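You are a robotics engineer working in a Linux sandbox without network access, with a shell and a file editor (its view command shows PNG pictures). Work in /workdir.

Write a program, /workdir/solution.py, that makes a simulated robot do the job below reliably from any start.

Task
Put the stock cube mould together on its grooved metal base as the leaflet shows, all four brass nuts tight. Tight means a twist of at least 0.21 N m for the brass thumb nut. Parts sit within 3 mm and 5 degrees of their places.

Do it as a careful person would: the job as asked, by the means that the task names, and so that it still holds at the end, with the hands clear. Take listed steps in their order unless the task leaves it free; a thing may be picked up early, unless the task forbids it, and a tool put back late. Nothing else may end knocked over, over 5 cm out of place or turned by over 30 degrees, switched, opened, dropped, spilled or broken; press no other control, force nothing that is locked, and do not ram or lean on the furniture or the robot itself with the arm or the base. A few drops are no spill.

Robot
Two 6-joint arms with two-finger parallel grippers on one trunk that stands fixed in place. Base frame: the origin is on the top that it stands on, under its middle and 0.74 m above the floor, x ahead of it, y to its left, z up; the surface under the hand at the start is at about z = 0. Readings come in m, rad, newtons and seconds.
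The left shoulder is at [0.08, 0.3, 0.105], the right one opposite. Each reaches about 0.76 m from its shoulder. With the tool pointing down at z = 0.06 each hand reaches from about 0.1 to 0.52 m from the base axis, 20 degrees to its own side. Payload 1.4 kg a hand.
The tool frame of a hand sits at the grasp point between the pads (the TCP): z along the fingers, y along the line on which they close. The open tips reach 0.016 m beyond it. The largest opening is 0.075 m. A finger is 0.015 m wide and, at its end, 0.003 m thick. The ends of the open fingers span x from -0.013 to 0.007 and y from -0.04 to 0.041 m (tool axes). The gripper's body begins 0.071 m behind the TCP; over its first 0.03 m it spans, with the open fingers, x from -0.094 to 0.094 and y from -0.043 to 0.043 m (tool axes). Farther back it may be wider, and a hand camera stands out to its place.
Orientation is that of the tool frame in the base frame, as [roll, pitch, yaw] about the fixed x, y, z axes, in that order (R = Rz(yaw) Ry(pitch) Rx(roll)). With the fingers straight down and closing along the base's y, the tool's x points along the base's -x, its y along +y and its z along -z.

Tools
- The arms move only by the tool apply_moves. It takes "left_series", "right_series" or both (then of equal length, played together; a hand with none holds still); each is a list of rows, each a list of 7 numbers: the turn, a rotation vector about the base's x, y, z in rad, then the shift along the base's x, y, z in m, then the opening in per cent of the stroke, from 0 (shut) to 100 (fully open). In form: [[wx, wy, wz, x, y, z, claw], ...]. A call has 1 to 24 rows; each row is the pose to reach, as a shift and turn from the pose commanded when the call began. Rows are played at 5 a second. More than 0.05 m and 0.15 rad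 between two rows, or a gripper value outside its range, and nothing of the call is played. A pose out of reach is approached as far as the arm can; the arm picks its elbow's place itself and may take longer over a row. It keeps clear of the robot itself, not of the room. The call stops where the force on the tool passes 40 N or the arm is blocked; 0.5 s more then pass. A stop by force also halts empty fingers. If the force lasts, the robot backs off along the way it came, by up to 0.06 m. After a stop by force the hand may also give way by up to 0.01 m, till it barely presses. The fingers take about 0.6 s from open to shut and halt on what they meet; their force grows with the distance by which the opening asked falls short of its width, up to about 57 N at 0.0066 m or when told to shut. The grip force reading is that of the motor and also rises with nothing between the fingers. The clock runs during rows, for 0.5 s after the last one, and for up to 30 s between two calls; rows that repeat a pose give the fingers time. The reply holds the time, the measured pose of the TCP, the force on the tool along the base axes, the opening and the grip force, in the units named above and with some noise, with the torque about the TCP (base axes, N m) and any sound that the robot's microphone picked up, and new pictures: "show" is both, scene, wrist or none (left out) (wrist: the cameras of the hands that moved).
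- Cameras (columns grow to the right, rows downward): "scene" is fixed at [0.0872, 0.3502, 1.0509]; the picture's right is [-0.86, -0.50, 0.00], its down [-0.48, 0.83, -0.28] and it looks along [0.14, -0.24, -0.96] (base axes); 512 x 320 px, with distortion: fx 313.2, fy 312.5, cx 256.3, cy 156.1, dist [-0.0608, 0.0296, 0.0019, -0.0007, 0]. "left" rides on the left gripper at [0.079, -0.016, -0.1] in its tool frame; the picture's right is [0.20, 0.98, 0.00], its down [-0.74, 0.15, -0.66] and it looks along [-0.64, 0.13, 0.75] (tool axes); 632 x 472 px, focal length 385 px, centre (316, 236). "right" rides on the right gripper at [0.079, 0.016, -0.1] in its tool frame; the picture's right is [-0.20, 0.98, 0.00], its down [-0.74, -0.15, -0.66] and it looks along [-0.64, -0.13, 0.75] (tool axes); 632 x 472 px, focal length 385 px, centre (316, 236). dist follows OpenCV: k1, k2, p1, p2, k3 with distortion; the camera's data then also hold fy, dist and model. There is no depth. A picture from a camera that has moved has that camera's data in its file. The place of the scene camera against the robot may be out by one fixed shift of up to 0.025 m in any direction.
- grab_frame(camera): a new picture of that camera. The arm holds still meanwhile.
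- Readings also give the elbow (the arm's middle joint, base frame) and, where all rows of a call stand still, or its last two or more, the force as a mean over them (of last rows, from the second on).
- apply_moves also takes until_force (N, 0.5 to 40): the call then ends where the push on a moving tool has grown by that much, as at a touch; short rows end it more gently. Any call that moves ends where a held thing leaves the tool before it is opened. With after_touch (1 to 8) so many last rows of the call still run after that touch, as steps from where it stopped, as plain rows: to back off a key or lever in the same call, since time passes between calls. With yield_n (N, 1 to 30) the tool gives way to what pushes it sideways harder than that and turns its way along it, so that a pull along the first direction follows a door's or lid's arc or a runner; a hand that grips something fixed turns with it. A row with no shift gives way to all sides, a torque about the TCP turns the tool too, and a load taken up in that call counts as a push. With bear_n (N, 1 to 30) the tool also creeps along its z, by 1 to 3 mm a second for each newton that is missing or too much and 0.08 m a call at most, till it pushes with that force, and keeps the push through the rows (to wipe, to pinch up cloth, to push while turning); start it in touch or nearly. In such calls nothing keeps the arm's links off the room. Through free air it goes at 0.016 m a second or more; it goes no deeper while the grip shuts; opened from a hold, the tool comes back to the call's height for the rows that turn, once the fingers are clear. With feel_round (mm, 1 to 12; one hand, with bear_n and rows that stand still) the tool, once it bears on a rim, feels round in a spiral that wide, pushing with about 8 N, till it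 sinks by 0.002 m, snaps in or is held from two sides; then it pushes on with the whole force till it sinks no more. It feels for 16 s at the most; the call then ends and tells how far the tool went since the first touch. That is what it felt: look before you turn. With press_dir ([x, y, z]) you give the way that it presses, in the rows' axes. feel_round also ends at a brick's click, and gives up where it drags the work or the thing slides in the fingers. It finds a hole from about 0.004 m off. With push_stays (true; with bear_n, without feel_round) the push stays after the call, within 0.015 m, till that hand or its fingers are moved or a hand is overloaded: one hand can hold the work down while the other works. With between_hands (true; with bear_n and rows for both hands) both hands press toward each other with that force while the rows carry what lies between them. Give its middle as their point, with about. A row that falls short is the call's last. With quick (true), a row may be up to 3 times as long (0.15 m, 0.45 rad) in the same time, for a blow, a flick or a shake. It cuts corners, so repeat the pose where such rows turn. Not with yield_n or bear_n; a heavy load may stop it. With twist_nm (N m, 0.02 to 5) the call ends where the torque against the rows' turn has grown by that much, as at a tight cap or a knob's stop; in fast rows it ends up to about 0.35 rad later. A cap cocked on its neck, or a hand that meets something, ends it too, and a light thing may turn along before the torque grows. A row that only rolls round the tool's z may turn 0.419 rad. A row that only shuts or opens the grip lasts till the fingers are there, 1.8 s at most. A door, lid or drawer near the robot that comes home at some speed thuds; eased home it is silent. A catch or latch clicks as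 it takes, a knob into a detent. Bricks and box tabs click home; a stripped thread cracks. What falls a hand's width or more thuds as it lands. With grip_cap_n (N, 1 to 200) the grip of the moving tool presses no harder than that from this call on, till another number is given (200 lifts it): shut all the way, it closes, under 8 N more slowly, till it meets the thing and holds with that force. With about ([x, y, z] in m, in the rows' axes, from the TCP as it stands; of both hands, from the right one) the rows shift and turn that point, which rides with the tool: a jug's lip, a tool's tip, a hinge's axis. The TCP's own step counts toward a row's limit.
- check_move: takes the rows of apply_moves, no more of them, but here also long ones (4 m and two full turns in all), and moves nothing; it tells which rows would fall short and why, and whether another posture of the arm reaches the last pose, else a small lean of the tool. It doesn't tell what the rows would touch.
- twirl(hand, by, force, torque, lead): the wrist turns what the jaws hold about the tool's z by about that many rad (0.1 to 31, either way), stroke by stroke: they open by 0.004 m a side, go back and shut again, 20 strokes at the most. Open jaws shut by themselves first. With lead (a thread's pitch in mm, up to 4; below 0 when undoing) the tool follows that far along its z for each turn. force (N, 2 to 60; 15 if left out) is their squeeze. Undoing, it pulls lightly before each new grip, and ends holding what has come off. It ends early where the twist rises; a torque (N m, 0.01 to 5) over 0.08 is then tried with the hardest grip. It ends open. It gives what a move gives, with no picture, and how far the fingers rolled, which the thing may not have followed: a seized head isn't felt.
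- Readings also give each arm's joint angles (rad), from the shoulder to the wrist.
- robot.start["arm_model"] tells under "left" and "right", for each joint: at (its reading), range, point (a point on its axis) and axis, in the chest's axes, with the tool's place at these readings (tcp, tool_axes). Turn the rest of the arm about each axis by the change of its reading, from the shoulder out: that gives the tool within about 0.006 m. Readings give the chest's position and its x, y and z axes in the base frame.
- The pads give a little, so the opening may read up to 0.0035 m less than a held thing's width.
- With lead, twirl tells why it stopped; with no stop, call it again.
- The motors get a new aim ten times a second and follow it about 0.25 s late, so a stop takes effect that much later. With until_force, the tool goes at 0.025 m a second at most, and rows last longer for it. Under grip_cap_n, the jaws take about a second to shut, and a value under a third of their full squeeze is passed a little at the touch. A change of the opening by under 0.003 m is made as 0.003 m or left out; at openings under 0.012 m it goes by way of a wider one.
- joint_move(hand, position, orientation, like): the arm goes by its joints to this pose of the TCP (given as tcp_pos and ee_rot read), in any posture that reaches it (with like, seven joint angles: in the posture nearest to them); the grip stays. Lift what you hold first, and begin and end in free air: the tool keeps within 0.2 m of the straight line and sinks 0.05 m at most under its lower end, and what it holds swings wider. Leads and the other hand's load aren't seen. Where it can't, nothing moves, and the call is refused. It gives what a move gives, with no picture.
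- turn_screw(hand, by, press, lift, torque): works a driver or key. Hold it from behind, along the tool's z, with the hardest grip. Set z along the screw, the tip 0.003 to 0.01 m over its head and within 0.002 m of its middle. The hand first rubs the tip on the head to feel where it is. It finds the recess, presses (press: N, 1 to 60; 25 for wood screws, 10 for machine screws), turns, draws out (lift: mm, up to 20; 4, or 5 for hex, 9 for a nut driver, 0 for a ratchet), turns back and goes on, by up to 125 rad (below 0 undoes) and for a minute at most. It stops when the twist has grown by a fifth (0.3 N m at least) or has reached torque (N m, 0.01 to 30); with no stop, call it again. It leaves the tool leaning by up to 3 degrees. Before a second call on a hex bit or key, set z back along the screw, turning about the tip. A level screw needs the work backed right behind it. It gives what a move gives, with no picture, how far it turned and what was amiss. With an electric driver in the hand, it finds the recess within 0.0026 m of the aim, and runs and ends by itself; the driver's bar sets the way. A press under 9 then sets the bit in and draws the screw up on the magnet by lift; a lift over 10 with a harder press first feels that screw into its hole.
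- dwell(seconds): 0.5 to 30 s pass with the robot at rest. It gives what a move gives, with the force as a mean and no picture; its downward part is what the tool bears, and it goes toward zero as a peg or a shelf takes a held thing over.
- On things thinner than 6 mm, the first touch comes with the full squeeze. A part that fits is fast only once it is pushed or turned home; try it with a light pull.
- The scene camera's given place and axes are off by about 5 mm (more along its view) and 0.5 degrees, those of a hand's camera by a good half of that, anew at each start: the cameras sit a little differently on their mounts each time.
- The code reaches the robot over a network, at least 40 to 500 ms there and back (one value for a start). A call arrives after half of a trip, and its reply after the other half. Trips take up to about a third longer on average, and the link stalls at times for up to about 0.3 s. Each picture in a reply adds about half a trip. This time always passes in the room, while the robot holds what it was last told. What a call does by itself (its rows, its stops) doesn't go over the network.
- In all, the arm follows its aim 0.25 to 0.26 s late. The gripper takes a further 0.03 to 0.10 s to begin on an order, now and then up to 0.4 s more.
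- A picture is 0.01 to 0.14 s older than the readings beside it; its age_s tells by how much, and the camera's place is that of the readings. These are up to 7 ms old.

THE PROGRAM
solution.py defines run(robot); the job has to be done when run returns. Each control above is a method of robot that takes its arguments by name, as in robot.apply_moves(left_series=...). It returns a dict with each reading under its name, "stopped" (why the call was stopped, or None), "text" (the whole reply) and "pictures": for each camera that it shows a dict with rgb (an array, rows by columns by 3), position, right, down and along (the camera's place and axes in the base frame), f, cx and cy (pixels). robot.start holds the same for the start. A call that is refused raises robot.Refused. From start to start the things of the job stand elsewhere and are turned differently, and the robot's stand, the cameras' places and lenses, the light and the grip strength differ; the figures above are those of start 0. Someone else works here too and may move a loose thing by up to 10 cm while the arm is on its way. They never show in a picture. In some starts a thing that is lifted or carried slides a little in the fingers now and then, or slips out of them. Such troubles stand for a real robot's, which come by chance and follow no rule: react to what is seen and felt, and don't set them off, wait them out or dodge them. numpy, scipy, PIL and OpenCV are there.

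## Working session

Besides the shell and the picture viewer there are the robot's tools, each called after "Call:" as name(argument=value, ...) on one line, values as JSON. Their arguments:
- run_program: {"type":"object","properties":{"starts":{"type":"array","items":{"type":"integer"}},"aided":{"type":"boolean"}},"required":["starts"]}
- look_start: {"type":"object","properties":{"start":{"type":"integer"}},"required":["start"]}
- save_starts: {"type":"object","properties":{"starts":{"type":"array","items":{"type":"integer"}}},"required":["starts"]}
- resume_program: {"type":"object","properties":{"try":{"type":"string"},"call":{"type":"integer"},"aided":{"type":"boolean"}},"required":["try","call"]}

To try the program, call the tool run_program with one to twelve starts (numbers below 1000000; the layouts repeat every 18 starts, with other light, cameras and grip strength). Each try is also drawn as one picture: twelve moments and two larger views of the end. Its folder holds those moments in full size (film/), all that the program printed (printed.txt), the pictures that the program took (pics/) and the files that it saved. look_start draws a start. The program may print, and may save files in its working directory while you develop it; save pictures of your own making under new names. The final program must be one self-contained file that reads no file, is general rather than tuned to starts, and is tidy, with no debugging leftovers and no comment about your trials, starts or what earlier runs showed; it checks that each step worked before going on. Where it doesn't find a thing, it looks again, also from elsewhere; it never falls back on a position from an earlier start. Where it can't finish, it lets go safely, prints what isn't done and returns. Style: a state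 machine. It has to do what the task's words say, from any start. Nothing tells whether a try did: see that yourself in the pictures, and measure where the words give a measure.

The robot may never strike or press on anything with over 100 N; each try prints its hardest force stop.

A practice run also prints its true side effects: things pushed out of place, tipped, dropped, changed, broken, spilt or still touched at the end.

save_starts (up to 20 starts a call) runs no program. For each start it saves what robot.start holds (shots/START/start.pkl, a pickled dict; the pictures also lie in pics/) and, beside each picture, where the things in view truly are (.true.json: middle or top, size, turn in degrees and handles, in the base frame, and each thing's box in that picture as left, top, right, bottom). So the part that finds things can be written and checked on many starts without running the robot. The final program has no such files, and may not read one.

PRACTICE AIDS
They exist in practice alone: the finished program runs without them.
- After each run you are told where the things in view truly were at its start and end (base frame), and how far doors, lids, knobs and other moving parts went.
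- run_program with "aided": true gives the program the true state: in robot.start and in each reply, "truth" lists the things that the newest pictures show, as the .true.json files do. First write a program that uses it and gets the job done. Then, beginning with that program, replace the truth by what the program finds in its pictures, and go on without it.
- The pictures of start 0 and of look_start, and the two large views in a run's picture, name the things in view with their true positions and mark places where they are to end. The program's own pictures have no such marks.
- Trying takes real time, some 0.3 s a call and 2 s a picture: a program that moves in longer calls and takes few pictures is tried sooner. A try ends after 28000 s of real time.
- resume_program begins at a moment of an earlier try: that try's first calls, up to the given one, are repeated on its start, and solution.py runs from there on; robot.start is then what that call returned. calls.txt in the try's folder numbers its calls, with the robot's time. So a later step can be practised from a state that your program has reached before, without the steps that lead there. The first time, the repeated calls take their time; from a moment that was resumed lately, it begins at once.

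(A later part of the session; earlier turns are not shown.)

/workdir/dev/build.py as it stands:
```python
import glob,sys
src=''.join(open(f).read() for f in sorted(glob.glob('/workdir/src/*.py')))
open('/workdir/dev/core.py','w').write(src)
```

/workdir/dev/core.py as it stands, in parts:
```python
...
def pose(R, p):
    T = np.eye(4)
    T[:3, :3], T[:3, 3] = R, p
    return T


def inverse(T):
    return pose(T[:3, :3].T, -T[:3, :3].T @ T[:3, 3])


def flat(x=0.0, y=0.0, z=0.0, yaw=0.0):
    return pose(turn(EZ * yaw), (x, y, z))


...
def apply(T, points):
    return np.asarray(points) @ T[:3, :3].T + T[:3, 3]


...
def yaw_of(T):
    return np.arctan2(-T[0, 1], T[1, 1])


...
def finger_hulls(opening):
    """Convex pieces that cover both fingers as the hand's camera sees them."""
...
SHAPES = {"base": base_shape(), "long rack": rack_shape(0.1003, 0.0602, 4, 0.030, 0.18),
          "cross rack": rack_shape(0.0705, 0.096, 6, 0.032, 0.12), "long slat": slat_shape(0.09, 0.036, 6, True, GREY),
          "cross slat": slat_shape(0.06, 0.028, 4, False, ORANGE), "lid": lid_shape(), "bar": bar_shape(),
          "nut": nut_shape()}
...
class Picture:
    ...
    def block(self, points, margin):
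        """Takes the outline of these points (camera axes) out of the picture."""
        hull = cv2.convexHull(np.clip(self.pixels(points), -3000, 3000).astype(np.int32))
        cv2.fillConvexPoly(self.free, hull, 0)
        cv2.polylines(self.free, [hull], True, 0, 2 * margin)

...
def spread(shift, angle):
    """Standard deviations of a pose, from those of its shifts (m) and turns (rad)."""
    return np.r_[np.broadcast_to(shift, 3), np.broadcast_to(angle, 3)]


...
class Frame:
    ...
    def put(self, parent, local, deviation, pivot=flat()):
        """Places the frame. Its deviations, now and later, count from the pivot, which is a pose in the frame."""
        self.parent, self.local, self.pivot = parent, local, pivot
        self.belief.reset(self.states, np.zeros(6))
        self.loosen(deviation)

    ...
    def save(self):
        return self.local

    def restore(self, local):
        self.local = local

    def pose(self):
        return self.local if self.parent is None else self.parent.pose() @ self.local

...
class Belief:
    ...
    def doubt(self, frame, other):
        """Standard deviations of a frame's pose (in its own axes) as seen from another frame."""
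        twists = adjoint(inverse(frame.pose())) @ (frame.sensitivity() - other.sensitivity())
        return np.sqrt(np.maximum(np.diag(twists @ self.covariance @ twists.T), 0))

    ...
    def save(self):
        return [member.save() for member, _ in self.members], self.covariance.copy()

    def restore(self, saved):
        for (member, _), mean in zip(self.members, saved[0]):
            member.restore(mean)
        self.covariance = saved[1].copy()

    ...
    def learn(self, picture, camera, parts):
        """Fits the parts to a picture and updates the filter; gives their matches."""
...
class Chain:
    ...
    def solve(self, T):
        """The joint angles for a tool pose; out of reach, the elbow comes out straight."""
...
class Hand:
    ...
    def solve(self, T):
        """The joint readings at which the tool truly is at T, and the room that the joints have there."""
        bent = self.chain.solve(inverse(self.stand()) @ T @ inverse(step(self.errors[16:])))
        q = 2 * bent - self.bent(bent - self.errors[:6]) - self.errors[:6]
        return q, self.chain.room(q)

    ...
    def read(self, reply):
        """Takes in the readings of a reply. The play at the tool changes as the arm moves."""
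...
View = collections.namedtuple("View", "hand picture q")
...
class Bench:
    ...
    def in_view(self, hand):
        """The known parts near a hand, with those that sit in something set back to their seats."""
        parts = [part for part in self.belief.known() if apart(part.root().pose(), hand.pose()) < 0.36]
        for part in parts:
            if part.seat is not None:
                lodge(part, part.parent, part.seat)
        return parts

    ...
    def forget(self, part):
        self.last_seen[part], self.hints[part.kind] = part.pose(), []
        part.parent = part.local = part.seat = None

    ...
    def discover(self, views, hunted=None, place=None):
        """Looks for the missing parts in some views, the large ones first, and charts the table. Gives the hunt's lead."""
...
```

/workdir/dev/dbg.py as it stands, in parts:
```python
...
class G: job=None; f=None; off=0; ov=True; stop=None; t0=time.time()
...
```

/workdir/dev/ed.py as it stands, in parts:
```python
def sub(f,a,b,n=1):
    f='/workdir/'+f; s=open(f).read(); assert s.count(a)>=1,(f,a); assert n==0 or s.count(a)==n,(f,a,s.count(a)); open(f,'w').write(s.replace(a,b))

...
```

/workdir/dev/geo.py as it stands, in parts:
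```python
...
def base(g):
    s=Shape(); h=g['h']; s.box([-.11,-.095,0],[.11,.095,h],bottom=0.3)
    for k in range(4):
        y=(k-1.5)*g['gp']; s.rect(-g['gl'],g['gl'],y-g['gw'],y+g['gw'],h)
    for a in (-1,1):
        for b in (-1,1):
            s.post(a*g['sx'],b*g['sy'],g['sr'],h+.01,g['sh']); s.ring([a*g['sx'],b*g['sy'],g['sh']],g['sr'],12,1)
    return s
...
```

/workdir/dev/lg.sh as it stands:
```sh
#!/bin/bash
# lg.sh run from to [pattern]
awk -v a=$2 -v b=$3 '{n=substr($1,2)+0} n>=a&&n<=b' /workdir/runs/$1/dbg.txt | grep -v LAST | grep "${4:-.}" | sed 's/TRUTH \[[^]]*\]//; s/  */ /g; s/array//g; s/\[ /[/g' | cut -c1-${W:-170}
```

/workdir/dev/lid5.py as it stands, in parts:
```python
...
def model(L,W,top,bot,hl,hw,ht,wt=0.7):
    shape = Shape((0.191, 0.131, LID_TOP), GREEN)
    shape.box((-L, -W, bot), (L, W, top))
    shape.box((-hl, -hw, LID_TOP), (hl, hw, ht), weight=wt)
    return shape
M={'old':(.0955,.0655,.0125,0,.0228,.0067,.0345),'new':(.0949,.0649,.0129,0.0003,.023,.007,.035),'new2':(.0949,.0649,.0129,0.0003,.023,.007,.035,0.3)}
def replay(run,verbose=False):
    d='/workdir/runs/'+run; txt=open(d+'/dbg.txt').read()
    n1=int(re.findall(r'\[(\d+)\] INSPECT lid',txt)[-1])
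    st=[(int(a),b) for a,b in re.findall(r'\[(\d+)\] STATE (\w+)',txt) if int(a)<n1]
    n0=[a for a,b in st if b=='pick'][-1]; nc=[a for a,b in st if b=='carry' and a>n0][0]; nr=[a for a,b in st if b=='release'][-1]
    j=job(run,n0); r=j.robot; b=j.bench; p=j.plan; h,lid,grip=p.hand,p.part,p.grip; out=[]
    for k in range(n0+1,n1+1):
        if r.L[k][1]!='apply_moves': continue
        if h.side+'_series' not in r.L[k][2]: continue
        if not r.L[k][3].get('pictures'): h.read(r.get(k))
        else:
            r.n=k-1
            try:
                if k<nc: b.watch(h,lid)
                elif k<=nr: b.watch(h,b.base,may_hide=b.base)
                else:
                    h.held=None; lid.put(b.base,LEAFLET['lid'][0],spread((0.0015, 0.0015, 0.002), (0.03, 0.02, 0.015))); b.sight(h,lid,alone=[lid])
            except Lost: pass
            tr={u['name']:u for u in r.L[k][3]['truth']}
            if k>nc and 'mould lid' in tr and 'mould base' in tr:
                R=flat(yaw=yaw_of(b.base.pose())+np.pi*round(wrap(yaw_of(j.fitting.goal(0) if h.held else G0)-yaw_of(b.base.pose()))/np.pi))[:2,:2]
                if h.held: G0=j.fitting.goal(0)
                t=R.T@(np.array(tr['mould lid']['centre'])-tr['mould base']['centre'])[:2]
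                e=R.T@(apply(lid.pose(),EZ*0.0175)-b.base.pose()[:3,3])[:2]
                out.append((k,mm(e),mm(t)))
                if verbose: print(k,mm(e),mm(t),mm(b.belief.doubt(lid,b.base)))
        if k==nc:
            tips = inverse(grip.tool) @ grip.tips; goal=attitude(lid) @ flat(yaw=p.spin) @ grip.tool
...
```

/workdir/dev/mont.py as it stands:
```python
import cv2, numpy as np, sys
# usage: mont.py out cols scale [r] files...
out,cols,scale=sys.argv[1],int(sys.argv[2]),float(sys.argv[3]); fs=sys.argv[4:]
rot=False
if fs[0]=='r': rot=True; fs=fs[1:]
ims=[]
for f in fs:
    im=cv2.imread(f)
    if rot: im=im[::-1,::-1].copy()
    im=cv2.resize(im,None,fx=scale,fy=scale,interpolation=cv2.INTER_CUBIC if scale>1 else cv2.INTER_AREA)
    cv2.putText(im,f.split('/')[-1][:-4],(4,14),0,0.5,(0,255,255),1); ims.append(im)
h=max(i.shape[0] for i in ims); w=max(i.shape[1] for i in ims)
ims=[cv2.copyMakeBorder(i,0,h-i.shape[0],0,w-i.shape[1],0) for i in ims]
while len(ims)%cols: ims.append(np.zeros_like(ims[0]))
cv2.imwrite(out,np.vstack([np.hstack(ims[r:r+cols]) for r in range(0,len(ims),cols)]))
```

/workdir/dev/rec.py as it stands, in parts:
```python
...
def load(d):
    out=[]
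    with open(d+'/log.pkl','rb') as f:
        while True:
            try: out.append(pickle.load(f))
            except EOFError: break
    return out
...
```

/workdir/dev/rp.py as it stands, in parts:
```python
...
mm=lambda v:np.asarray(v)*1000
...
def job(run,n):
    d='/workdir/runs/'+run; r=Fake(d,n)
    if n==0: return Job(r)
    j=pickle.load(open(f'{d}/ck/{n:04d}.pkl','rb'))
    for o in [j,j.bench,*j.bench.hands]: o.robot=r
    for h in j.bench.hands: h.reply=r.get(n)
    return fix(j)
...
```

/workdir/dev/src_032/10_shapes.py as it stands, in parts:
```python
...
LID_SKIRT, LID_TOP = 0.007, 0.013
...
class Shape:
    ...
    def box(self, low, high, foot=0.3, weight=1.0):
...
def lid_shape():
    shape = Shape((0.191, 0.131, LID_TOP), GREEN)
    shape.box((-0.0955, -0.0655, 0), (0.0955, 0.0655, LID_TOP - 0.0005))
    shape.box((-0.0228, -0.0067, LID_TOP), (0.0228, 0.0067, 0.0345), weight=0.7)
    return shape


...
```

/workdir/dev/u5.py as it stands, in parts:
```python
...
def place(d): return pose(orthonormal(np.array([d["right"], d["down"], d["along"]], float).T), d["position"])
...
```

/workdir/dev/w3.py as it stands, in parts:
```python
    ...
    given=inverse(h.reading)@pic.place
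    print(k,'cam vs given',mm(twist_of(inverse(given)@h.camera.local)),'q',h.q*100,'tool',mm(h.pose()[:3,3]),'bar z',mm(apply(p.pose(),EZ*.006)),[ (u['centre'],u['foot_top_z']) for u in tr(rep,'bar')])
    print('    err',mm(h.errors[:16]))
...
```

```bash
cd /workdir/dev; cat > lid7.py <<'E'
import lid5
from lid5 import *
SHAPES['lid']=model(*(M[sys.argv[1]] if sys.argv[1] in M else eval(sys.argv[1])))
runs=sorted(os.path.basename(d) for a in ('027*','028*','031*') for d in glob.glob('/workdir/runs/'+a) if os.path.exists(d+'/dbg.txt') and 'INSPECT lid' in open(d+'/dbg.txt').read())
w=Bench.watch; A=[]
def watch(b,h,part,may_hide=None):
    w(b,h,part,may_hide)
    if not h.held: return
    lid=h.held; r=b.robot; tr={u['name']:u for u in r.L[r.n][3]['truth']}
    if 'mould lid' not in tr or 'mould base' not in tr or tr['mould lid']['foot_top_z'][0]>0.0415: return
    sg=np.sign((inverse(b.base.pose())@h.pose())[0,0])*-1
    t=sg*b.base.pose()[:2,:2].T@(np.array(tr['mould lid']['centre'])-tr['mould base']['centre'])[:2]
    rel=inverse(b.base.pose())@lid.pose(); sd=mm(b.belief.doubt(lid,b.base))
    B=b.belief; s=B.save(); keep=lid.parent,lid.pivot
    lid.put(b.base,flat(*rel[:2,3],0.041,yaw_of(rel)),spread((.002,.002,.0003),(.003,.003,.01)))
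    m=B.learn(h.picture,h.camera,list(dict.fromkeys(b.in_view(h)+[lid])))
    e=sg*lid.local[:2,3]; sd2=mm(B.doubt(lid,b.base))
    B.restore(s); lid.parent,lid.pivot=keep
    print(RUN,r.n,'held',mm(sg*rel[:2,3]),'z %.1f'%(1000*rel[2,3]-41),sd[:3],'lodged',mm(e),sd2[:2],'true',mm(t),tr['mould lid']['foot_top_z'],flush=True)
    A.append(mm(np.r_[sg*rel[:2,3]-t,e-t]))
Bench.watch=watch
for RUN in runs: replay(RUN)
A=np.array(A); print('mean',A.mean(0).round(2).tolist(),'sd',A.std(0).round(2).tolist())
E
export OMP_NUM_THREADS=1; (python3 lid7.py new2 > /tmp/a.txt 2>&1 &) ; python3 lid7.py new; sleep 5; tail -1 /tmp/a.txt
```

```text
027_start186 351 held [-252.8  -61.5] z -8.9 [1.  0.4 0.8] lodged [-252.7  -61.9] [1.3 0.4] true [-252.9  -59.3] [0.029, 0.068]
027_start186 364 held [-1.2  0.2] z 0.5 [0.3 0.2 0.3] lodged [-0.5  0.3] [0.6 0.2] true [0. 0.] [0.041, 0.077]
027_start187 459 held [263.3  44.8] z -5.3 [1.  0.7 0.9] lodged [264.   43.2] [1.7 0.5] true [263.3  51.8] [0.035, 0.07]
027_start187 478 held [-1.2  1.5] z -0.0 [0.3 0.2 0.3] lodged [-1.   1.6] [0.6 0.2] true [-2.1  0.7] [0.041, 0.076]
027_start187 479 held [-1.1  1.6] z -0.1 [0.3 0.2 0.3] lodged [-0.8  1.6] [0.5 0.2] true [-2.1  0.7] [0.041, 0.076]
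027_start190 446 held [248.3 137.3] z -8.4 [1.1 0.7 0.8] lodged [249.3 133.9] [1.8 0.7] true [249.9 133.4] [0.032, 0.069]
027_start190 463 held [-1.3  0.7] z 0.4 [0.6 0.2 0.3] lodged [-0.8  0.8] [0.7 0.2] true [-1.2  0.8] [0.041, 0.076]
027_start195 345 held [-242.2  -89.6] z -11.1 [1.3 0.5 0.6] lodged [-242.   -89.3] [1.4 0.5] true [-245.2  -85.8] [0.027, 0.067]
027_start195 364 held [-2.2 -1.3] z 0.5 [0.8 0.3 0.3] lodged [-1.5 -1.5] [1.1 0.3] true [-2. -1.] [0.041, 0.077]
027_start195 365 held [-2.1 -1.5] z 0.5 [0.7 0.3 0.3] lodged [-1.3 -1.6] [0.9 0.3] true [-2. -1.] [0.041, 0.077]
027_start195 369 held [-1.9 -0.7] z 0.5 [0.6 0.3 0.3] lodged [-1.2 -0.6] [1.  0.3] true [-2.  0.] [0.041, 0.077]
027_start195 373 held [-1.5 -0.6] z 0.8 [0.6 0.3 0.3] lodged [-0.7 -0.2] [1.  0.3] true [-2.  0.] [0.041, 0.077]
027_start197 346 held [-257.1  -44.3] z -7.8 [1.1 0.7 0.7] lodged [-256.7  -46.7] [1.5 0.6] true [-257.2  -43.9] [0.032, 0.07]
027_start197 365 held [-2.8  0.1] z 1.5 [0.7 0.2 0.3] lodged [-2.  -0.1] [0.8 0.2] true [-2. -0.] [0.041, 0.078]
027_start213 401 held [-245.8  -91.8] z -11.8 [1.1 0.5 0.5] lodged [-245.9  -91.6] [1.8 0.4] true [-247.6  -87.5] [0.027, 0.066]
027_start213 417 held [-0.1  0.4] z -0.3 [0.9 0.5 0.5] lodged [-0.1  0.1] [1.1 0.3] true [-2.  0.] [0.041, 0.077]
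027_start213 422 held [-1.2 -0.9] z 0.2 [0.8 0.4 0.4] lodged [-1.2 -0.9] [1.  0.3] true [-1. -1.] [0.041, 0.076]
027_start213 423 held [-1.  -0.9] z 0.1 [0.7 0.3 0.4] lodged [-1.  -0.9] [1.  0.3] true [-1. -1.] [0.041, 0.076]
027_start213 427 held [-0.7 -0.8] z -0.2 [0.7 0.3 0.4] lodged [-0.7 -0.8] [1.  0.3] true [-1. -1.] [0.041, 0.076]
028_start195 346 held [-247.4  -90.7] z -9.2 [1.1 0.5 0.6] lodged [-247.6  -90.4] [1.5 0.5] true [-247.7  -86.2] [0.03, 0.069]
028_start195 365 held [-1.8  1.5] z 0.4 [0.5 0.3 0.3] lodged [-1.3  1.5] [1.  0.3] true [-2.  1.] [0.041, 0.077]
028_start195 366 held [-1.8  1.5] z 0.4 [0.5 0.2 0.3] lodged [-1.3  1.5] [1.  0.2] true [-2.  1.] [0.041, 0.077]
028_start220 400 held [249.9  80.5] z -3.7 [1.  0.7 0.9] lodged [247.8  82. ] [0.9 0.5] true [249.   81.7] [0.035, 0.073]
028_start220 413 held [-1.9  0.5] z 0.8 [0.4 0.2 0.3] lodged [-0.9  0.5] [0.5 0.2] true [-1.  -0.1] [0.041, 0.077]
028_start222 404 held [-252.4  -61.3] z -5.5 [1.  0.5 0.8] lodged [-252.3  -63.4] [1.1 0.3] true [-251.1  -62.4] [0.032, 0.071]
028_start222 417 held [-0.9  1.3] z 0.5 [0.3 0.2 0.2] lodged [-1.2  1.4] [0.5 0.2] true [0. 1.] [0.041, 0.076]
028_start222 418 held [-0.9  1.3] z 0.5 [0.3 0.2 0.2] lodged [-0.9  1.4] [0.5 0.2] true [0. 1.] [0.041, 0.076]
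028_start223 350 held [263.5  43.6] z -4.8 [1.  0.7 0.9] lodged [264.2  42.2] [1.1 0.5] true [263.9  48.2] [0.034, 0.07]
028_start223 366 held [-1.4  0.6] z 0.5 [0.3 0.2 0.3] lodged [-0.7  0.7] [0.6 0.2] true [-2.  -0.3] [0.041, 0.077]
028_start224 367 held [-273.8  -82.8] z -6.2 [1.  0.4 0.7] lodged [-274.4  -82.7] [1.1 0.3] true [-272.8  -82.4] [0.034, 0.07]
028_start224 390 held [ 0.5 -0.6] z 0.1 [0.4 0.2 0.3] lodged [ 0.6 -1.1] [0.7 0.2] true [ 1. -1.] [0.041, 0.077]
028_start224 391 held [ 0.5 -0.6] z 0.1 [0.4 0.2 0.2] lodged [ 0.2 -1.1] [0.8 0.2] true [ 1. -1.] [0.041, 0.077]
028_start226 413 held [-249.2 -132.7] z -5.9 [1.1 0.4 0.7] lodged [-248.4 -135.3] [1.3 0.3] true [-251.4 -126.8] [0.033, 0.071]
028_start226 433 held [ 0.8 -0.8] z 0.8 [0.3 0.2 0.3] lodged [ 1.  -0.9] [0.5 0.2] true [ 0.2 -1. ] [0.041, 0.077]
028_start226 434 held [ 0.8 -0.7] z 0.7 [0.3 0.2 0.3] lodged [ 0.9 -0.8] [0.5 0.2] true [ 0.2 -1. ] [0.041, 0.077]
028_start232 399 held [232.7  62.8] z -7.0 [1.1 0.7 0.8] lodged [232.5  60.6] [1.6 0.6] true [234.9  57.7] [0.033, 0.069]
028_start232 412 held [-1.9 -0.5] z 0.5 [0.5 0.2 0.3] lodged [-1.  -0.4] [0.8 0.2] true [-2. -0.] [0.041, 0.077]
028_start233 362 held [-257.9  -43.5] z -9.1 [1.  0.7 0.7] lodged [-257.8  -42.3] [1.1 0.7] true [-257.5  -41.3] [0.03, 0.068]
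028_start233 374 held [-1.4  0.7] z 0.3 [0.4 0.2 0.3] lodged [-1.   0.7] [0.6 0.2] true [-1.  1.] [0.041, 0.077]
031_start306 373 held [-271.8  -55.3] z -9.4 [1.  0.6 0.6] lodged [-271.7  -54.9] [1.7 0.5] true [-271.9  -51.9] [0.03, 0.07]
031_start306 392 held [-1.6 -0.8] z 0.8 [0.9 0.4 0.5] lodged [-0.8 -0.7] [1.1 0.3] true [-2.  -0.1] [0.041, 0.077]
031_start306 395 held [-0.7 -0.9] z 0.8 [0.8 0.3 0.4] lodged [-0.  -1.1] [1.1 0.3] true [-1.  -0.1] [0.041, 0.077]
031_start306 396 held [-0.7 -0.9] z 0.8 [0.7 0.3 0.3] lodged [-0.2 -0.8] [1.2 0.3] true [-1.  -0.1] [0.041, 0.077]
031_start306 397 held [-0.7 -0.9] z 0.8 [0.6 0.3 0.3] lodged [-0.3 -0.8] [1.  0.3] true [-1.  -0.1] [0.041, 0.077]
031_start306 401 held [-2.2  0.8] z 0.9 [0.6 0.3 0.4] lodged [-1.5  1.2] [0.9 0.3] true [-2.1  1.8] [0.041, 0.077]
031_start306 405 held [-2.   0.7] z 0.9 [0.8 0.3 0.4] lodged [-1.4  0.8] [0.9 0.3] true [-2.1  0.9] [0.041, 0.077]
031_start309 385 held [-258.5  -33.6] z -7.6 [1.1 0.7 0.8] lodged [-258.2  -36.3] [1.1 0.6] true [-258.1  -33.6] [0.031, 0.069]
031_start309 397 held [-0.9  1.7] z 1.0 [0.4 0.2 0.3] lodged [-0.3  1.6] [0.6 0.2] true [-0.9  1.1] [0.041, 0.077]
031_start309 398 held [-0.9  1.7] z 0.9 [0.3 0.2 0.2] lodged [-0.4  1.6] [0.6 0.2] true [-0.9  1.1] [0.041, 0.077]
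031_start314 398 held [-273.6  -83.3] z -4.5 [1.  0.4 0.8] lodged [-274.   -85.2] [1.1 0.3] true [-272.9  -83.2] [0.036, 0.072]
031_start314 421 held [-1.9  1.4] z 0.3 [0.7 0.2 0.3] lodged [-1.8  1.4] [0.8 0.2] true [-2.   1.1] [0.041, 0.078]
031_start314 422 held [-2.   1.4] z 0.3 [0.6 0.2 0.3] lodged [-2.1  1.4] [0.8 0.2] true [-2.   1.1] [0.041, 0.078]
031_start315 337 held [-203.8  213.7] z -7.4 [1.  0.4 0.8] lodged [-206.3  213.4] [1.2 0.3] true [-206.5  211. ] [0.032, 0.069]
031_start316 463 held [245.1 136.8] z -6.5 [1.1 0.7 0.9] lodged [245.5 134.5] [1.4 0.6] true [252.3 133.4] [0.035, 0.072]
031_start319 361 held [-191.6  252.9] z -5.6 [1.  0.5 0.9] lodged [-193.8  253.2] [0.9 0.4] true [-188.9  253.2] [0.034, 0.071]
031_start319 373 held [-1.8 -1.1] z 0.3 [0.3 0.2 0.3] lodged [-1.4 -1.2] [0.6 0.2] true [-0.9 -1.1] [0.041, 0.077]
031_start319 374 held [-1.8 -1.1] z 0.2 [0.3 0.2 0.2] lodged [-1.3 -1.2] [0.6 0.2] true [-0.9 -1.1] [0.041, 0.077]
031_start319 378 held [-2.2 -0.9] z 0.3 [0.3 0.2 0.2] lodged [-1.8 -1. ] [0.6 0.2] true [-0.9 -1.1] [0.041, 0.076]
mean [-0.14, -0.38, 0.07, -0.73] sd [1.39, 2.05, 1.5, 2.11]
mean [-0.19, -0.44, 0.1, -0.79] sd [1.47, 2.09, 1.58, 2.16]
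```

```bash
cd /workdir; python3 - <<'E'
import sys; sys.path.insert(0,'dev')
from ed import *
sub('src/10_shapes.py','''    shape.box((-0.0955, -0.0655, 0), (0.0955, 0.0655, LID_TOP - 0.0005))
    shape.box((-0.0228, -0.0067, LID_TOP), (0.0228, 0.0067, 0.0345), weight=0.7)''','''    shape.box((-0.0949, -0.0649, 0.0003), (0.0949, 0.0649, LID_TOP - 0.0001))
    shape.box((-0.023, -0.007, LID_TOP), (0.023, 0.007, 0.035), weight=0.7)''')
E
dev/mk.sh "j.robot._n>150"; grep -n "" runs/032_start365/calls.txt | sed -n 80,125p | cut -c1-150
```

```text
80:80 180.7 s apply_moves
81:81 181.8 s apply_moves
82:82 184.1 s apply_moves
83:83 185.1 s apply_moves
84:84 188.4 s apply_moves
85:85 189.5 s apply_moves
86:86 216.1 s apply_moves
87:87 217.2 s apply_moves
88:88 219.6 s apply_moves
89:89 220.6 s apply_moves
90:90 222.4 s apply_moves
91:91 223.5 s apply_moves
92:92 225.1 s apply_moves
93:93 226.2 s apply_moves
94:94 227.8 s apply_moves
95:95 229.3 s apply_moves
96:96 230.9 s apply_moves
97:97 232.0 s apply_moves
98:98 236.1 s apply_moves
99:99 237.2 s apply_moves
100:100 239.2 s apply_moves
101:101 240.3 s apply_moves
102:102 242.1 s apply_moves
103:103 243.2 s apply_moves
104:104 245.0 s apply_moves
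105:105 246.1 s apply_moves
106:106 247.2 s apply_moves
107:107 248.9 s apply_moves
108:108 250.0 s apply_moves
109:109 255.3 s apply_moves
110:110 256.4 s apply_moves
111:111 258.2 s apply_moves
112:112 259.6 s apply_moves
113:113 261.1 s apply_moves
114:114 262.2 s apply_moves
115:115 266.1 s apply_moves
116:116 267.1 s apply_moves
117:117 269.5 s apply_moves
118:118 270.6 s apply_moves
119:119 272.4 s apply_moves
120:120 273.4 s apply_moves
121:121 275.5 s apply_moves
122:122 277.1 s apply_moves
123:123 278.2 s apply_moves
124:124 284.6 s apply_moves
125:125 288.2 s apply_moves
```

Call:
run_program(starts=[365], aided=true)

```text
start 365: the program ran to its end; ended at 313 s after 153 calls; force stops 0; side effects: cm long3 is still touched; picture: runs/033_start365/film.png
truly, at the start (base frame, m): mould base middle [0.326, 0.222, 0.039], turned -88.0 degrees; long slat middle [0.202, 0.47, 0.025], turned -66.0 degrees; long slat middle [0.229, 0.482, 0.025], turned -66.0 degrees; long slat middle [0.257, 0.494, 0.025], turned -66.0 degrees; long slat middle [0.284, 0.506, 0.025], turned -66.0 degrees; cross slat middle [0.445, 0.574, 0.021], turned 15.0 degrees; cross slat middle [0.453, 0.543, 0.021], turned 15.0 degrees; cross slat middle [0.461, 0.512, 0.021], turned 15.0 degrees; cross slat middle [0.47, 0.482, 0.021], turned 15.0 degrees; cross slat middle [0.478, 0.451, 0.021], turned 15.0 degrees; cross slat middle [0.487, 0.42, 0.021], turned 15.0 degrees; mould lid middle [0.456, -0.008, 0.018], turned -90.0 degrees; clamp bar middle [0.351, -0.047, 0.006], turned -89.0 degrees; clamp bar middle [0.208, -0.026, 0.006], turned 166.0 degrees; brass thumb nut middle [0.226, 0.044, 0.008], turned -119.0 degrees; brass thumb nut middle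 [0.107, 0.153, 0.008], turned -117.0 degrees
truly, at the end (base frame, m): mould base middle [0.326, 0.222, 0.039], turned -88.0 degrees; long slat middle [0.201, 0.47, 0.025], turned -67.0 degrees; long slat middle [0.371, 0.223, 0.03], turned -87.0 degrees; long slat middle [0.341, 0.223, 0.03], turned 92.0 degrees; long slat middle [0.313, 0.221, 0.08], turned 92.0 degrees; cross slat middle [0.445, 0.574, 0.021], turned 15.0 degrees; cross slat middle [0.453, 0.543, 0.021], turned 15.0 degrees; cross slat middle [0.461, 0.512, 0.021], turned 15.0 degrees; cross slat middle [0.47, 0.482, 0.021], turned 15.0 degrees; cross slat middle [0.487, 0.42, 0.021], turned 15.0 degrees; mould lid middle [0.456, -0.008, 0.018], turned -90.0 degrees; clamp bar middle [0.351, -0.047, 0.006], turned -89.0 degrees; clamp bar middle [0.208, -0.026, 0.006], turned 166.0 degrees; brass thumb nut middle [0.226, 0.044, 0.008], turned -119.0 degrees; brass thumb nut middle [0.107, 0.153, 0.008], turned -117.0 degrees; brass thumb nut middle [0.107, -0.195, 0.008], turned -166.0 degrees
fit: the long slat doesn't go home
stopped by dev
```

```bash
cd /workdir; python3 dev/build.py; ls runs/032_start365/pics | grep png | awk -F_ '$1+0>56 && $1+0<135' | tr '\n' ' '; dev/lg.sh 033_start365 55 150 "STATE\|PLAN\|SETB" | head -40; sed -n 56,80p runs/032_start365/calls.txt | tr '\n' ';'; cat runs/032_start365/pics/085_left.json
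```

```text
061_left.png 064_left.png 066_left.png 069_left.png 071_left.png 076_left.png 079_left.png 091_scene.png 094_left.png 097_left.png 099_left.png 102_left.png 104_left.png 106_left.png 109_left.png 111_left.png 113_left.png 115_left.png 120_left.png 122_left.png 124_left.png 127_left.png 130_left.png [57] STATE carry 86s
[62] STATE fit 102s
[90] SETBACK the long slat doesn't go home
[90] STATE recover 165s
[92] STATE choose 169s
[92] STATE consider 169s
[92] PLAN (0.19, 'left', 'long slat#12', 'tilt', 0.0, ([0., 0., 20.]), 'seat', '', '', ([0., -45., 12.])) 0.2s
[92] STATE carry 169s
[97] STATE fit 186s
[101] STATE release 199s
[104] STATE inspect 203s
[105] STATE progress 204s
[105] STATE choose 204s
[105] STATE consider 204s
[105] PLAN (0.25, 'left', 'long slat#11', 'tilt', 0.0, ([0., 0., 20.]), 'seat', '', '', ([0., -15., 12.])) 0.5s
[105] STATE pick 205s
[112] STATE carry 215s
[117] STATE fit 230s
[136] STATE release 269s
[139] STATE inspect 272s
[140] STATE progress 274s
[140] STATE choose 274s
[140] STATE consider 274s
[140] PLAN (0.25, 'left', 'long slat#10', 'tilt', 0.0, ([0., 0., 20.]), 'seat', '', '', ([0., 15., 12.])) 0.4s
[140] STATE pick 274s
[148] STATE carry 287s
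56 112.8 s apply_moves;57 114.5 s apply_moves;58 115.6 s apply_moves;59 116.6 s apply_moves;60 117.7 s apply_moves;61 119.8 s apply_moves;62 121.5 s apply_moves;63 122.6 s apply_moves;64 128.8 s apply_moves;65 132.1 s apply_moves;66 133.6 s apply_moves;67 134.6 s apply_moves;68 136.1 s apply_moves;69 137.6 s apply_moves;70 143.4 s apply_moves;71 144.4 s apply_moves;72 144.8 s grab_frame;73 151.1 s apply_moves;74 152.2 s apply_moves;75 153.3 s apply_moves;76 155.6 s apply_moves;77 156.7 s apply_moves;78 159.7 s apply_moves;79 160.8 s apply_moves;80 180.7 s apply_moves;cat: runs/032_start365/pics/085_left.json: No such file or directory
```

```bash
cd /workdir; python3 dev/mont.py /tmp/m.jpg 3 1.0 runs/032_start365/pics/{094,097,099,102,104,106}_left.png; cat runs/032_start365/pics/094_left.json; ls runs/033_start365/ck | head -5; cat runs/032_start365/pics/000_left.json
```

```text
{"position": [0.2342, 0.2362, 0.2347], "right": [0.0014, 0.9989, 0.0479], "down": [0.7706, -0.0316, 0.6366], "along": [0.6374, 0.0361, -0.7698], "f": 385.0, "cx": 316.0, "cy": 236.0, "age_s": 0.027}0000.pkl
0048.pkl
0057.pkl
0062.pkl
0092.pkl
{"position": [0.1113, 0.6119, 0.2113], "right": [-0.2107, 0.9775, 0.0149], "down": [0.7381, 0.149, 0.6581], "along": [0.6411, 0.1496, -0.7528], "f": 385.0, "cx": 316.0, "cy": 236.0, "age_s": 0.04}
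```

View /tmp/m.jpg

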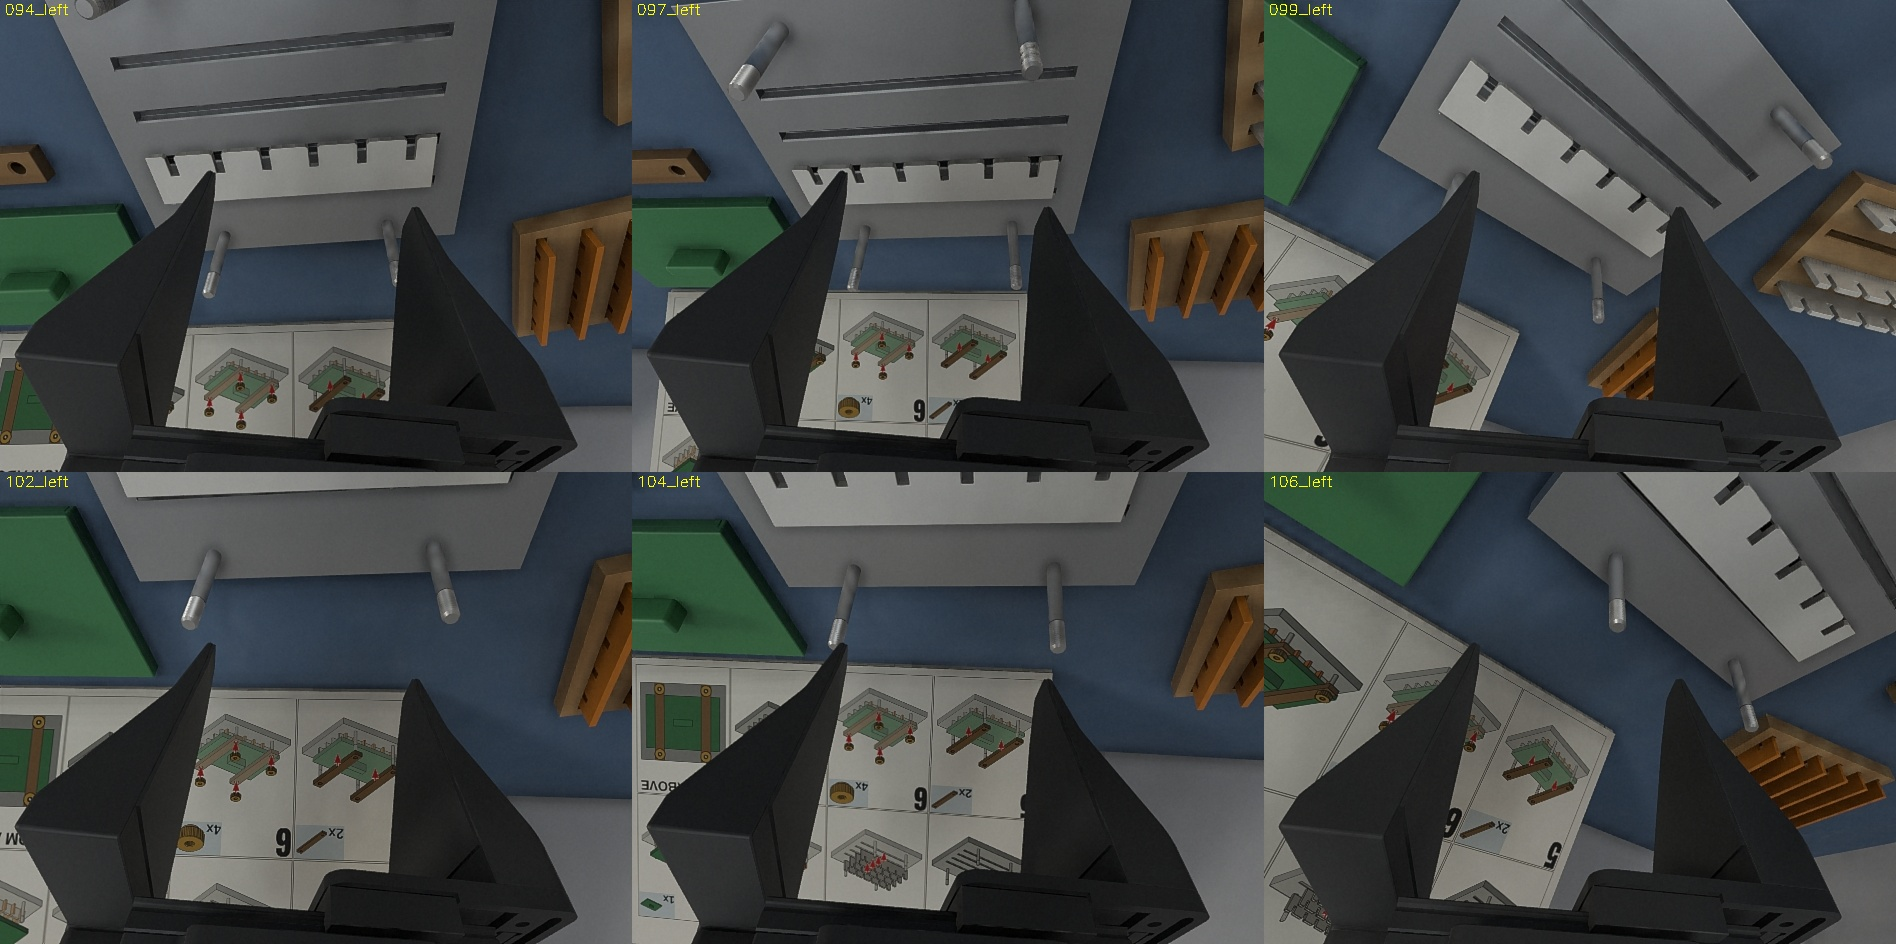

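```bash
cd /workdir/dev; cat > un.py <<'E'
"""Emulates views from an unaided run's pics."""
from rp import *
import json
def data(run,name):
    d=json.load(open(f'/workdir/runs/{run}/pics/{name}.json')); d['rgb']=cv2.imread(f'/workdir/runs/{run}/pics/{name}.png')[:,:,::-1].copy(); return d
def view(j,run,name,opening=0.075):
    h=next(h for h in j.bench.hands if h.side in name); st=j.robot.start
    R0=pose(Rotation.from_euler("xyz", st[h.side + "_ee_rot"]).as_matrix(), st[h.side + "_tcp_pos"])
    cam=inverse(R0)@Picture(st['pictures'][h.side]).place
    pic=Picture(data(run,name)); q=h.chain.solve(pic.place@inverse(cam))
    pic.free[int(0.82 * pic.height):] = 0
    for hull in finger_hulls(opening): pic.block(apply(inverse(h.camera.local), hull), 5)
    return View(h,pic,q)
E
cat > u1.py <<'E'
from un import *
import dbg,sys
j=job('033_start365',57); j.robot._n=1; dbg.G.job=j; dbg.G.f=sys.stdout; dbg.G.ov=False
b=j.bench; h=b.hands[0]; p=h.held; b.forget(p); h.held=None
b.belief.random=np.random.default_rng(int(sys.argv[1]))
b.last_seen[p]=flat(0.375,0.24,0.07,np.pi/2)
R='032_start365'
vs=[view(j,R,n+'_left') for n in('094','097','099')]
lead=b.discover(vs,p,b.last_seen[p])
if p.local is None:
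    vs=[view(j,R,n+'_left') for n in('102','104','106')]
    b.discover(vs,p,lead if lead is not None else flat(0.46,0.22))
E
OMP_NUM_THREADS=1 python3 u1.py 0 2>&1 | cut -c1-200
```

```text
[0] FORGET long slat#12 [224.  480.2   7. ]
[0]    obs l OK b1006:0.81 0.4s F [0.2 1.  0.6] op 4.3
[0]    obs l OK b1297:0.83 0.4s F [0.2 1.  0.6] op 4.3
[0]    obs l OK b999:0.78 | b998:0.77 0.5s F [0.2 1.  0.6] op 4.3
[0]    obs l OK b1006:0.82 0.1s F [0.2 1.  0.6] op 4.3
[0]    obs l OK b1297:0.84 0.1s F [0.2 1.  0.6] op 4.3
[0]    obs l OK b998:0.78 | b998:0.78 0.4s F [0.2 1.  0.6] op 4.3
[0]      cand 0.00 merit 0.37 180:0.47 166:0.78 105:0.28 mid [503.6 140.4  28.2] x [-41.5 -88.   23.2] z [-74.8  47.5  46.2]
[0]      cand 0.00 merit 0.41 227:0.43 151:0.74 172:0.43 mid [516.8 185.5  21.8] x [-18.  -97.8  10.2] z [-85.8  20.7  47. ]
[0]      cand 0.00 merit 0.47 39:0.51 54:0.72 153:0.38 mid [484.1 126.2  65.5] x [-84.   33.3  42.7] z [-46.7  -4.6 -88.3]
[0]      cand 0.00 merit 0.40 132:0.50 84:0.70 97:0.57 mid [520.  113.4  20.4] x [12.  99.1 -6.8] z [-88.4  13.7  44.7]
[0]      cand -0.00 merit 0.39 268:0.32 191:0.49 38:0.09 mid [473.2 196.1  52.3] x [-84.9 -23.7  47.3] z [-22.2  97.1   8.8]
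[0]      cand -0.00 merit 0.39 264:0.34 178:0.53 43:0.12 mid [473.2 196.3  52.4] x [-84.9 -24.3  46.9] z [ 21.2 -97.  -11.8]
[0]      cand -0.00 merit 0.37 53:0.50 58:0.71 148:0.32 mid [482.  125.1  66.7] x [-83.6  34.   43.1] z [46.8  3.2 88.3]
[0]      cand 0.00 merit 0.48 203:0.43 149:0.88 60:0.04 mid [472.3 165.1  45.9] x [-82.9 -30.9  46.6] z [ 26.8 -95.1 -15.3]
[0]      cand 0.00 merit 0.50 161:0.49 104:0.87 89:0.35 mid [504.5 141.2  28.1] x [-40.1 -88.8  22.7] z [ 76.9 -46.1 -44.3]
[0]      cand 78.72 merit 0.45 221:0.52 128:0.86 154:0.51 mid [517.9 188.4  21.8] x [-16.3 -98.2   9.3] z [ 87.6 -18.8 -44.5]
[0]      cand 59.01 merit 0.43 117:0.49 79:0.80 82:0.78 mid [521.9 114.1  20. ] x [ 9.3 99.3 -6.9] z [ 88.4 -11.5 -45.3]
[0]      cand -0.00 merit 0.03 190:0.17 183:0.26 201:0.20 mid [374.6 240.6  86.3] x [ -0.4 100.   -0.4] z [ -1.7   0.4 100. ]
[0]      cand -0.00 merit 0.10 220:0.37 215:0.21 174:0.50 mid [274.2 216.3  25.9] x [-4.3 99.9  0.7] z [  0.7  -0.6 100. ]
[0]      cand -0.00 merit 0.16 208:0.14 197:0.30 175:0.03 mid [338.7 220.7  30.6] x [-4.2 99.9  1.2] z [  2.2  -1.1 100. ]
[0] HUNT long slat#12 [375. 240.] 15s False
[0] LEAD mid [517.9 188.4  21.8] x [-16.3 -98.2   9.3] z [ 87.6 -18.8 -44.5]
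[0]    obs l OK b479:0.79 | b479:0.79 0.6s F [0.2 1.  0.6] op 4.3
[0]    obs l OK b611:0.80 | b610:0.80 0.6s F [0.2 1.  0.6] op 4.3
[0]    obs l OK b819:0.78 | b820:0.79 0.5s F [0.2 1.  0.6] op 4.3
[0]    obs l OK b479:0.80 | b479:0.80 0.5s F [0.2 1.  0.6] op 4.3
[0]    obs l OK b610:0.80 0.2s F [0.2 1.  0.6] op 4.3
[0]    obs l OK b818:0.79 | b819:0.79 0.3s F [0.2 1.  0.6] op 4.3
[0]      cand 0.00 merit 0.34 227:0.38 181:0.84 221:0.36 mid [508.8  67.1  28.2] x [   2.5 -100.    -1.6] z [-84.4  -2.9  53.6]
[0]      cand 0.00 merit 0.48 0:0.00 46:0.06 194:0.56 mid [612.1 343.7  25.9] x [80.5 58.6 -9.9] z [ 26.  -19.7  94.5]
[0]      cand 125.49 merit 0.36 166:0.65 214:0.84 103:0.54 mid [510.8   0.2  25.1] x [ 6.1 99.7 -3.9] z [ 79.3  -7.2 -60.4]
[0]      cand 0.00 merit 0.37 210:0.54 167:0.81 181:0.29 mid [513.7  37.6  25.2] x [-18.4  97.6  11.3] z [-83.2 -21.6  51. ]
[0]      cand 0.00 merit 0.47 0:0.00 63:0.07 182:0.61 mid [612.  343.7  25.9] x [80.6 58.5 -9.5] z [-25.5  19.8 -94.6]
[0]      cand 0.00 merit 0.41 179:0.40 148:0.84 138:0.37 mid [509.5   4.1  27.4] x [  2.  100.   -1.4] z [-83.3   2.4  55.2]
[0]      cand 0.00 merit 0.55 0:0.00 34:0.19 178:0.61 mid [616.4 344.9  30.8] x [-83.2 -55.4  -2.9] z [-14.7  27.1 -95.1]
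[0]      cand 87.54 merit 0.36 119:0.68 234:0.70 141:0.46 mid [514.6  26.9  22.6] x [-6.8 99.7  4.3] z [-77.   -7.9  63.3]
[0]      cand 82.16 merit 0.26 108:0.50 214:0.81 113:0.45 mid [513.5  24.2  21.3] x [-3.5 99.9  2. ] z [ 72.8   4.  -68.5]
[0]      cand 89.78 merit 0.25 215:0.58 153:0.91 186:0.41 mid [508.6  66.6  28.4] x [   2.3 -100.    -1.6] z [ 84.4   2.8 -53.6]
[0]      cand 0.00 merit 0.34 191:0.49 139:0.93 158:0.31 mid [513.2  38.3  25.5] x [-17.6  97.9  10.7] z [ 82.6  20.6 -52.4]
[0]      cand -0.00 merit 0.04 291:0.15 284:0.24 282:0.24 mid [374.7 238.3  87.6] x [  2.9 100.    0.9] z [  1.5  -0.9 100. ]
[0]      cand -0.00 merit 0.18 0:0.00 117:0.16 141:0.52 mid [334.9 218.7  26.2] x [-2.1 99.9 -3.4] z [-5.4  3.3 99.8]
[0]      cand 0.00 merit 0.13 0:0.00 0:0.00 73:0.75 mid [308.6 217.6  30. ] x [-4.8 99.9 -0.3] z [  2.    0.4 100. ]
[0] HUNT long slat#12 [502.2 191.8] 20s ('mid [510.8   0.2  25.1] x [ 6.1 99.7 -3.9] z [ 79.3  -7.2 -60.4]', None, False, '')
```

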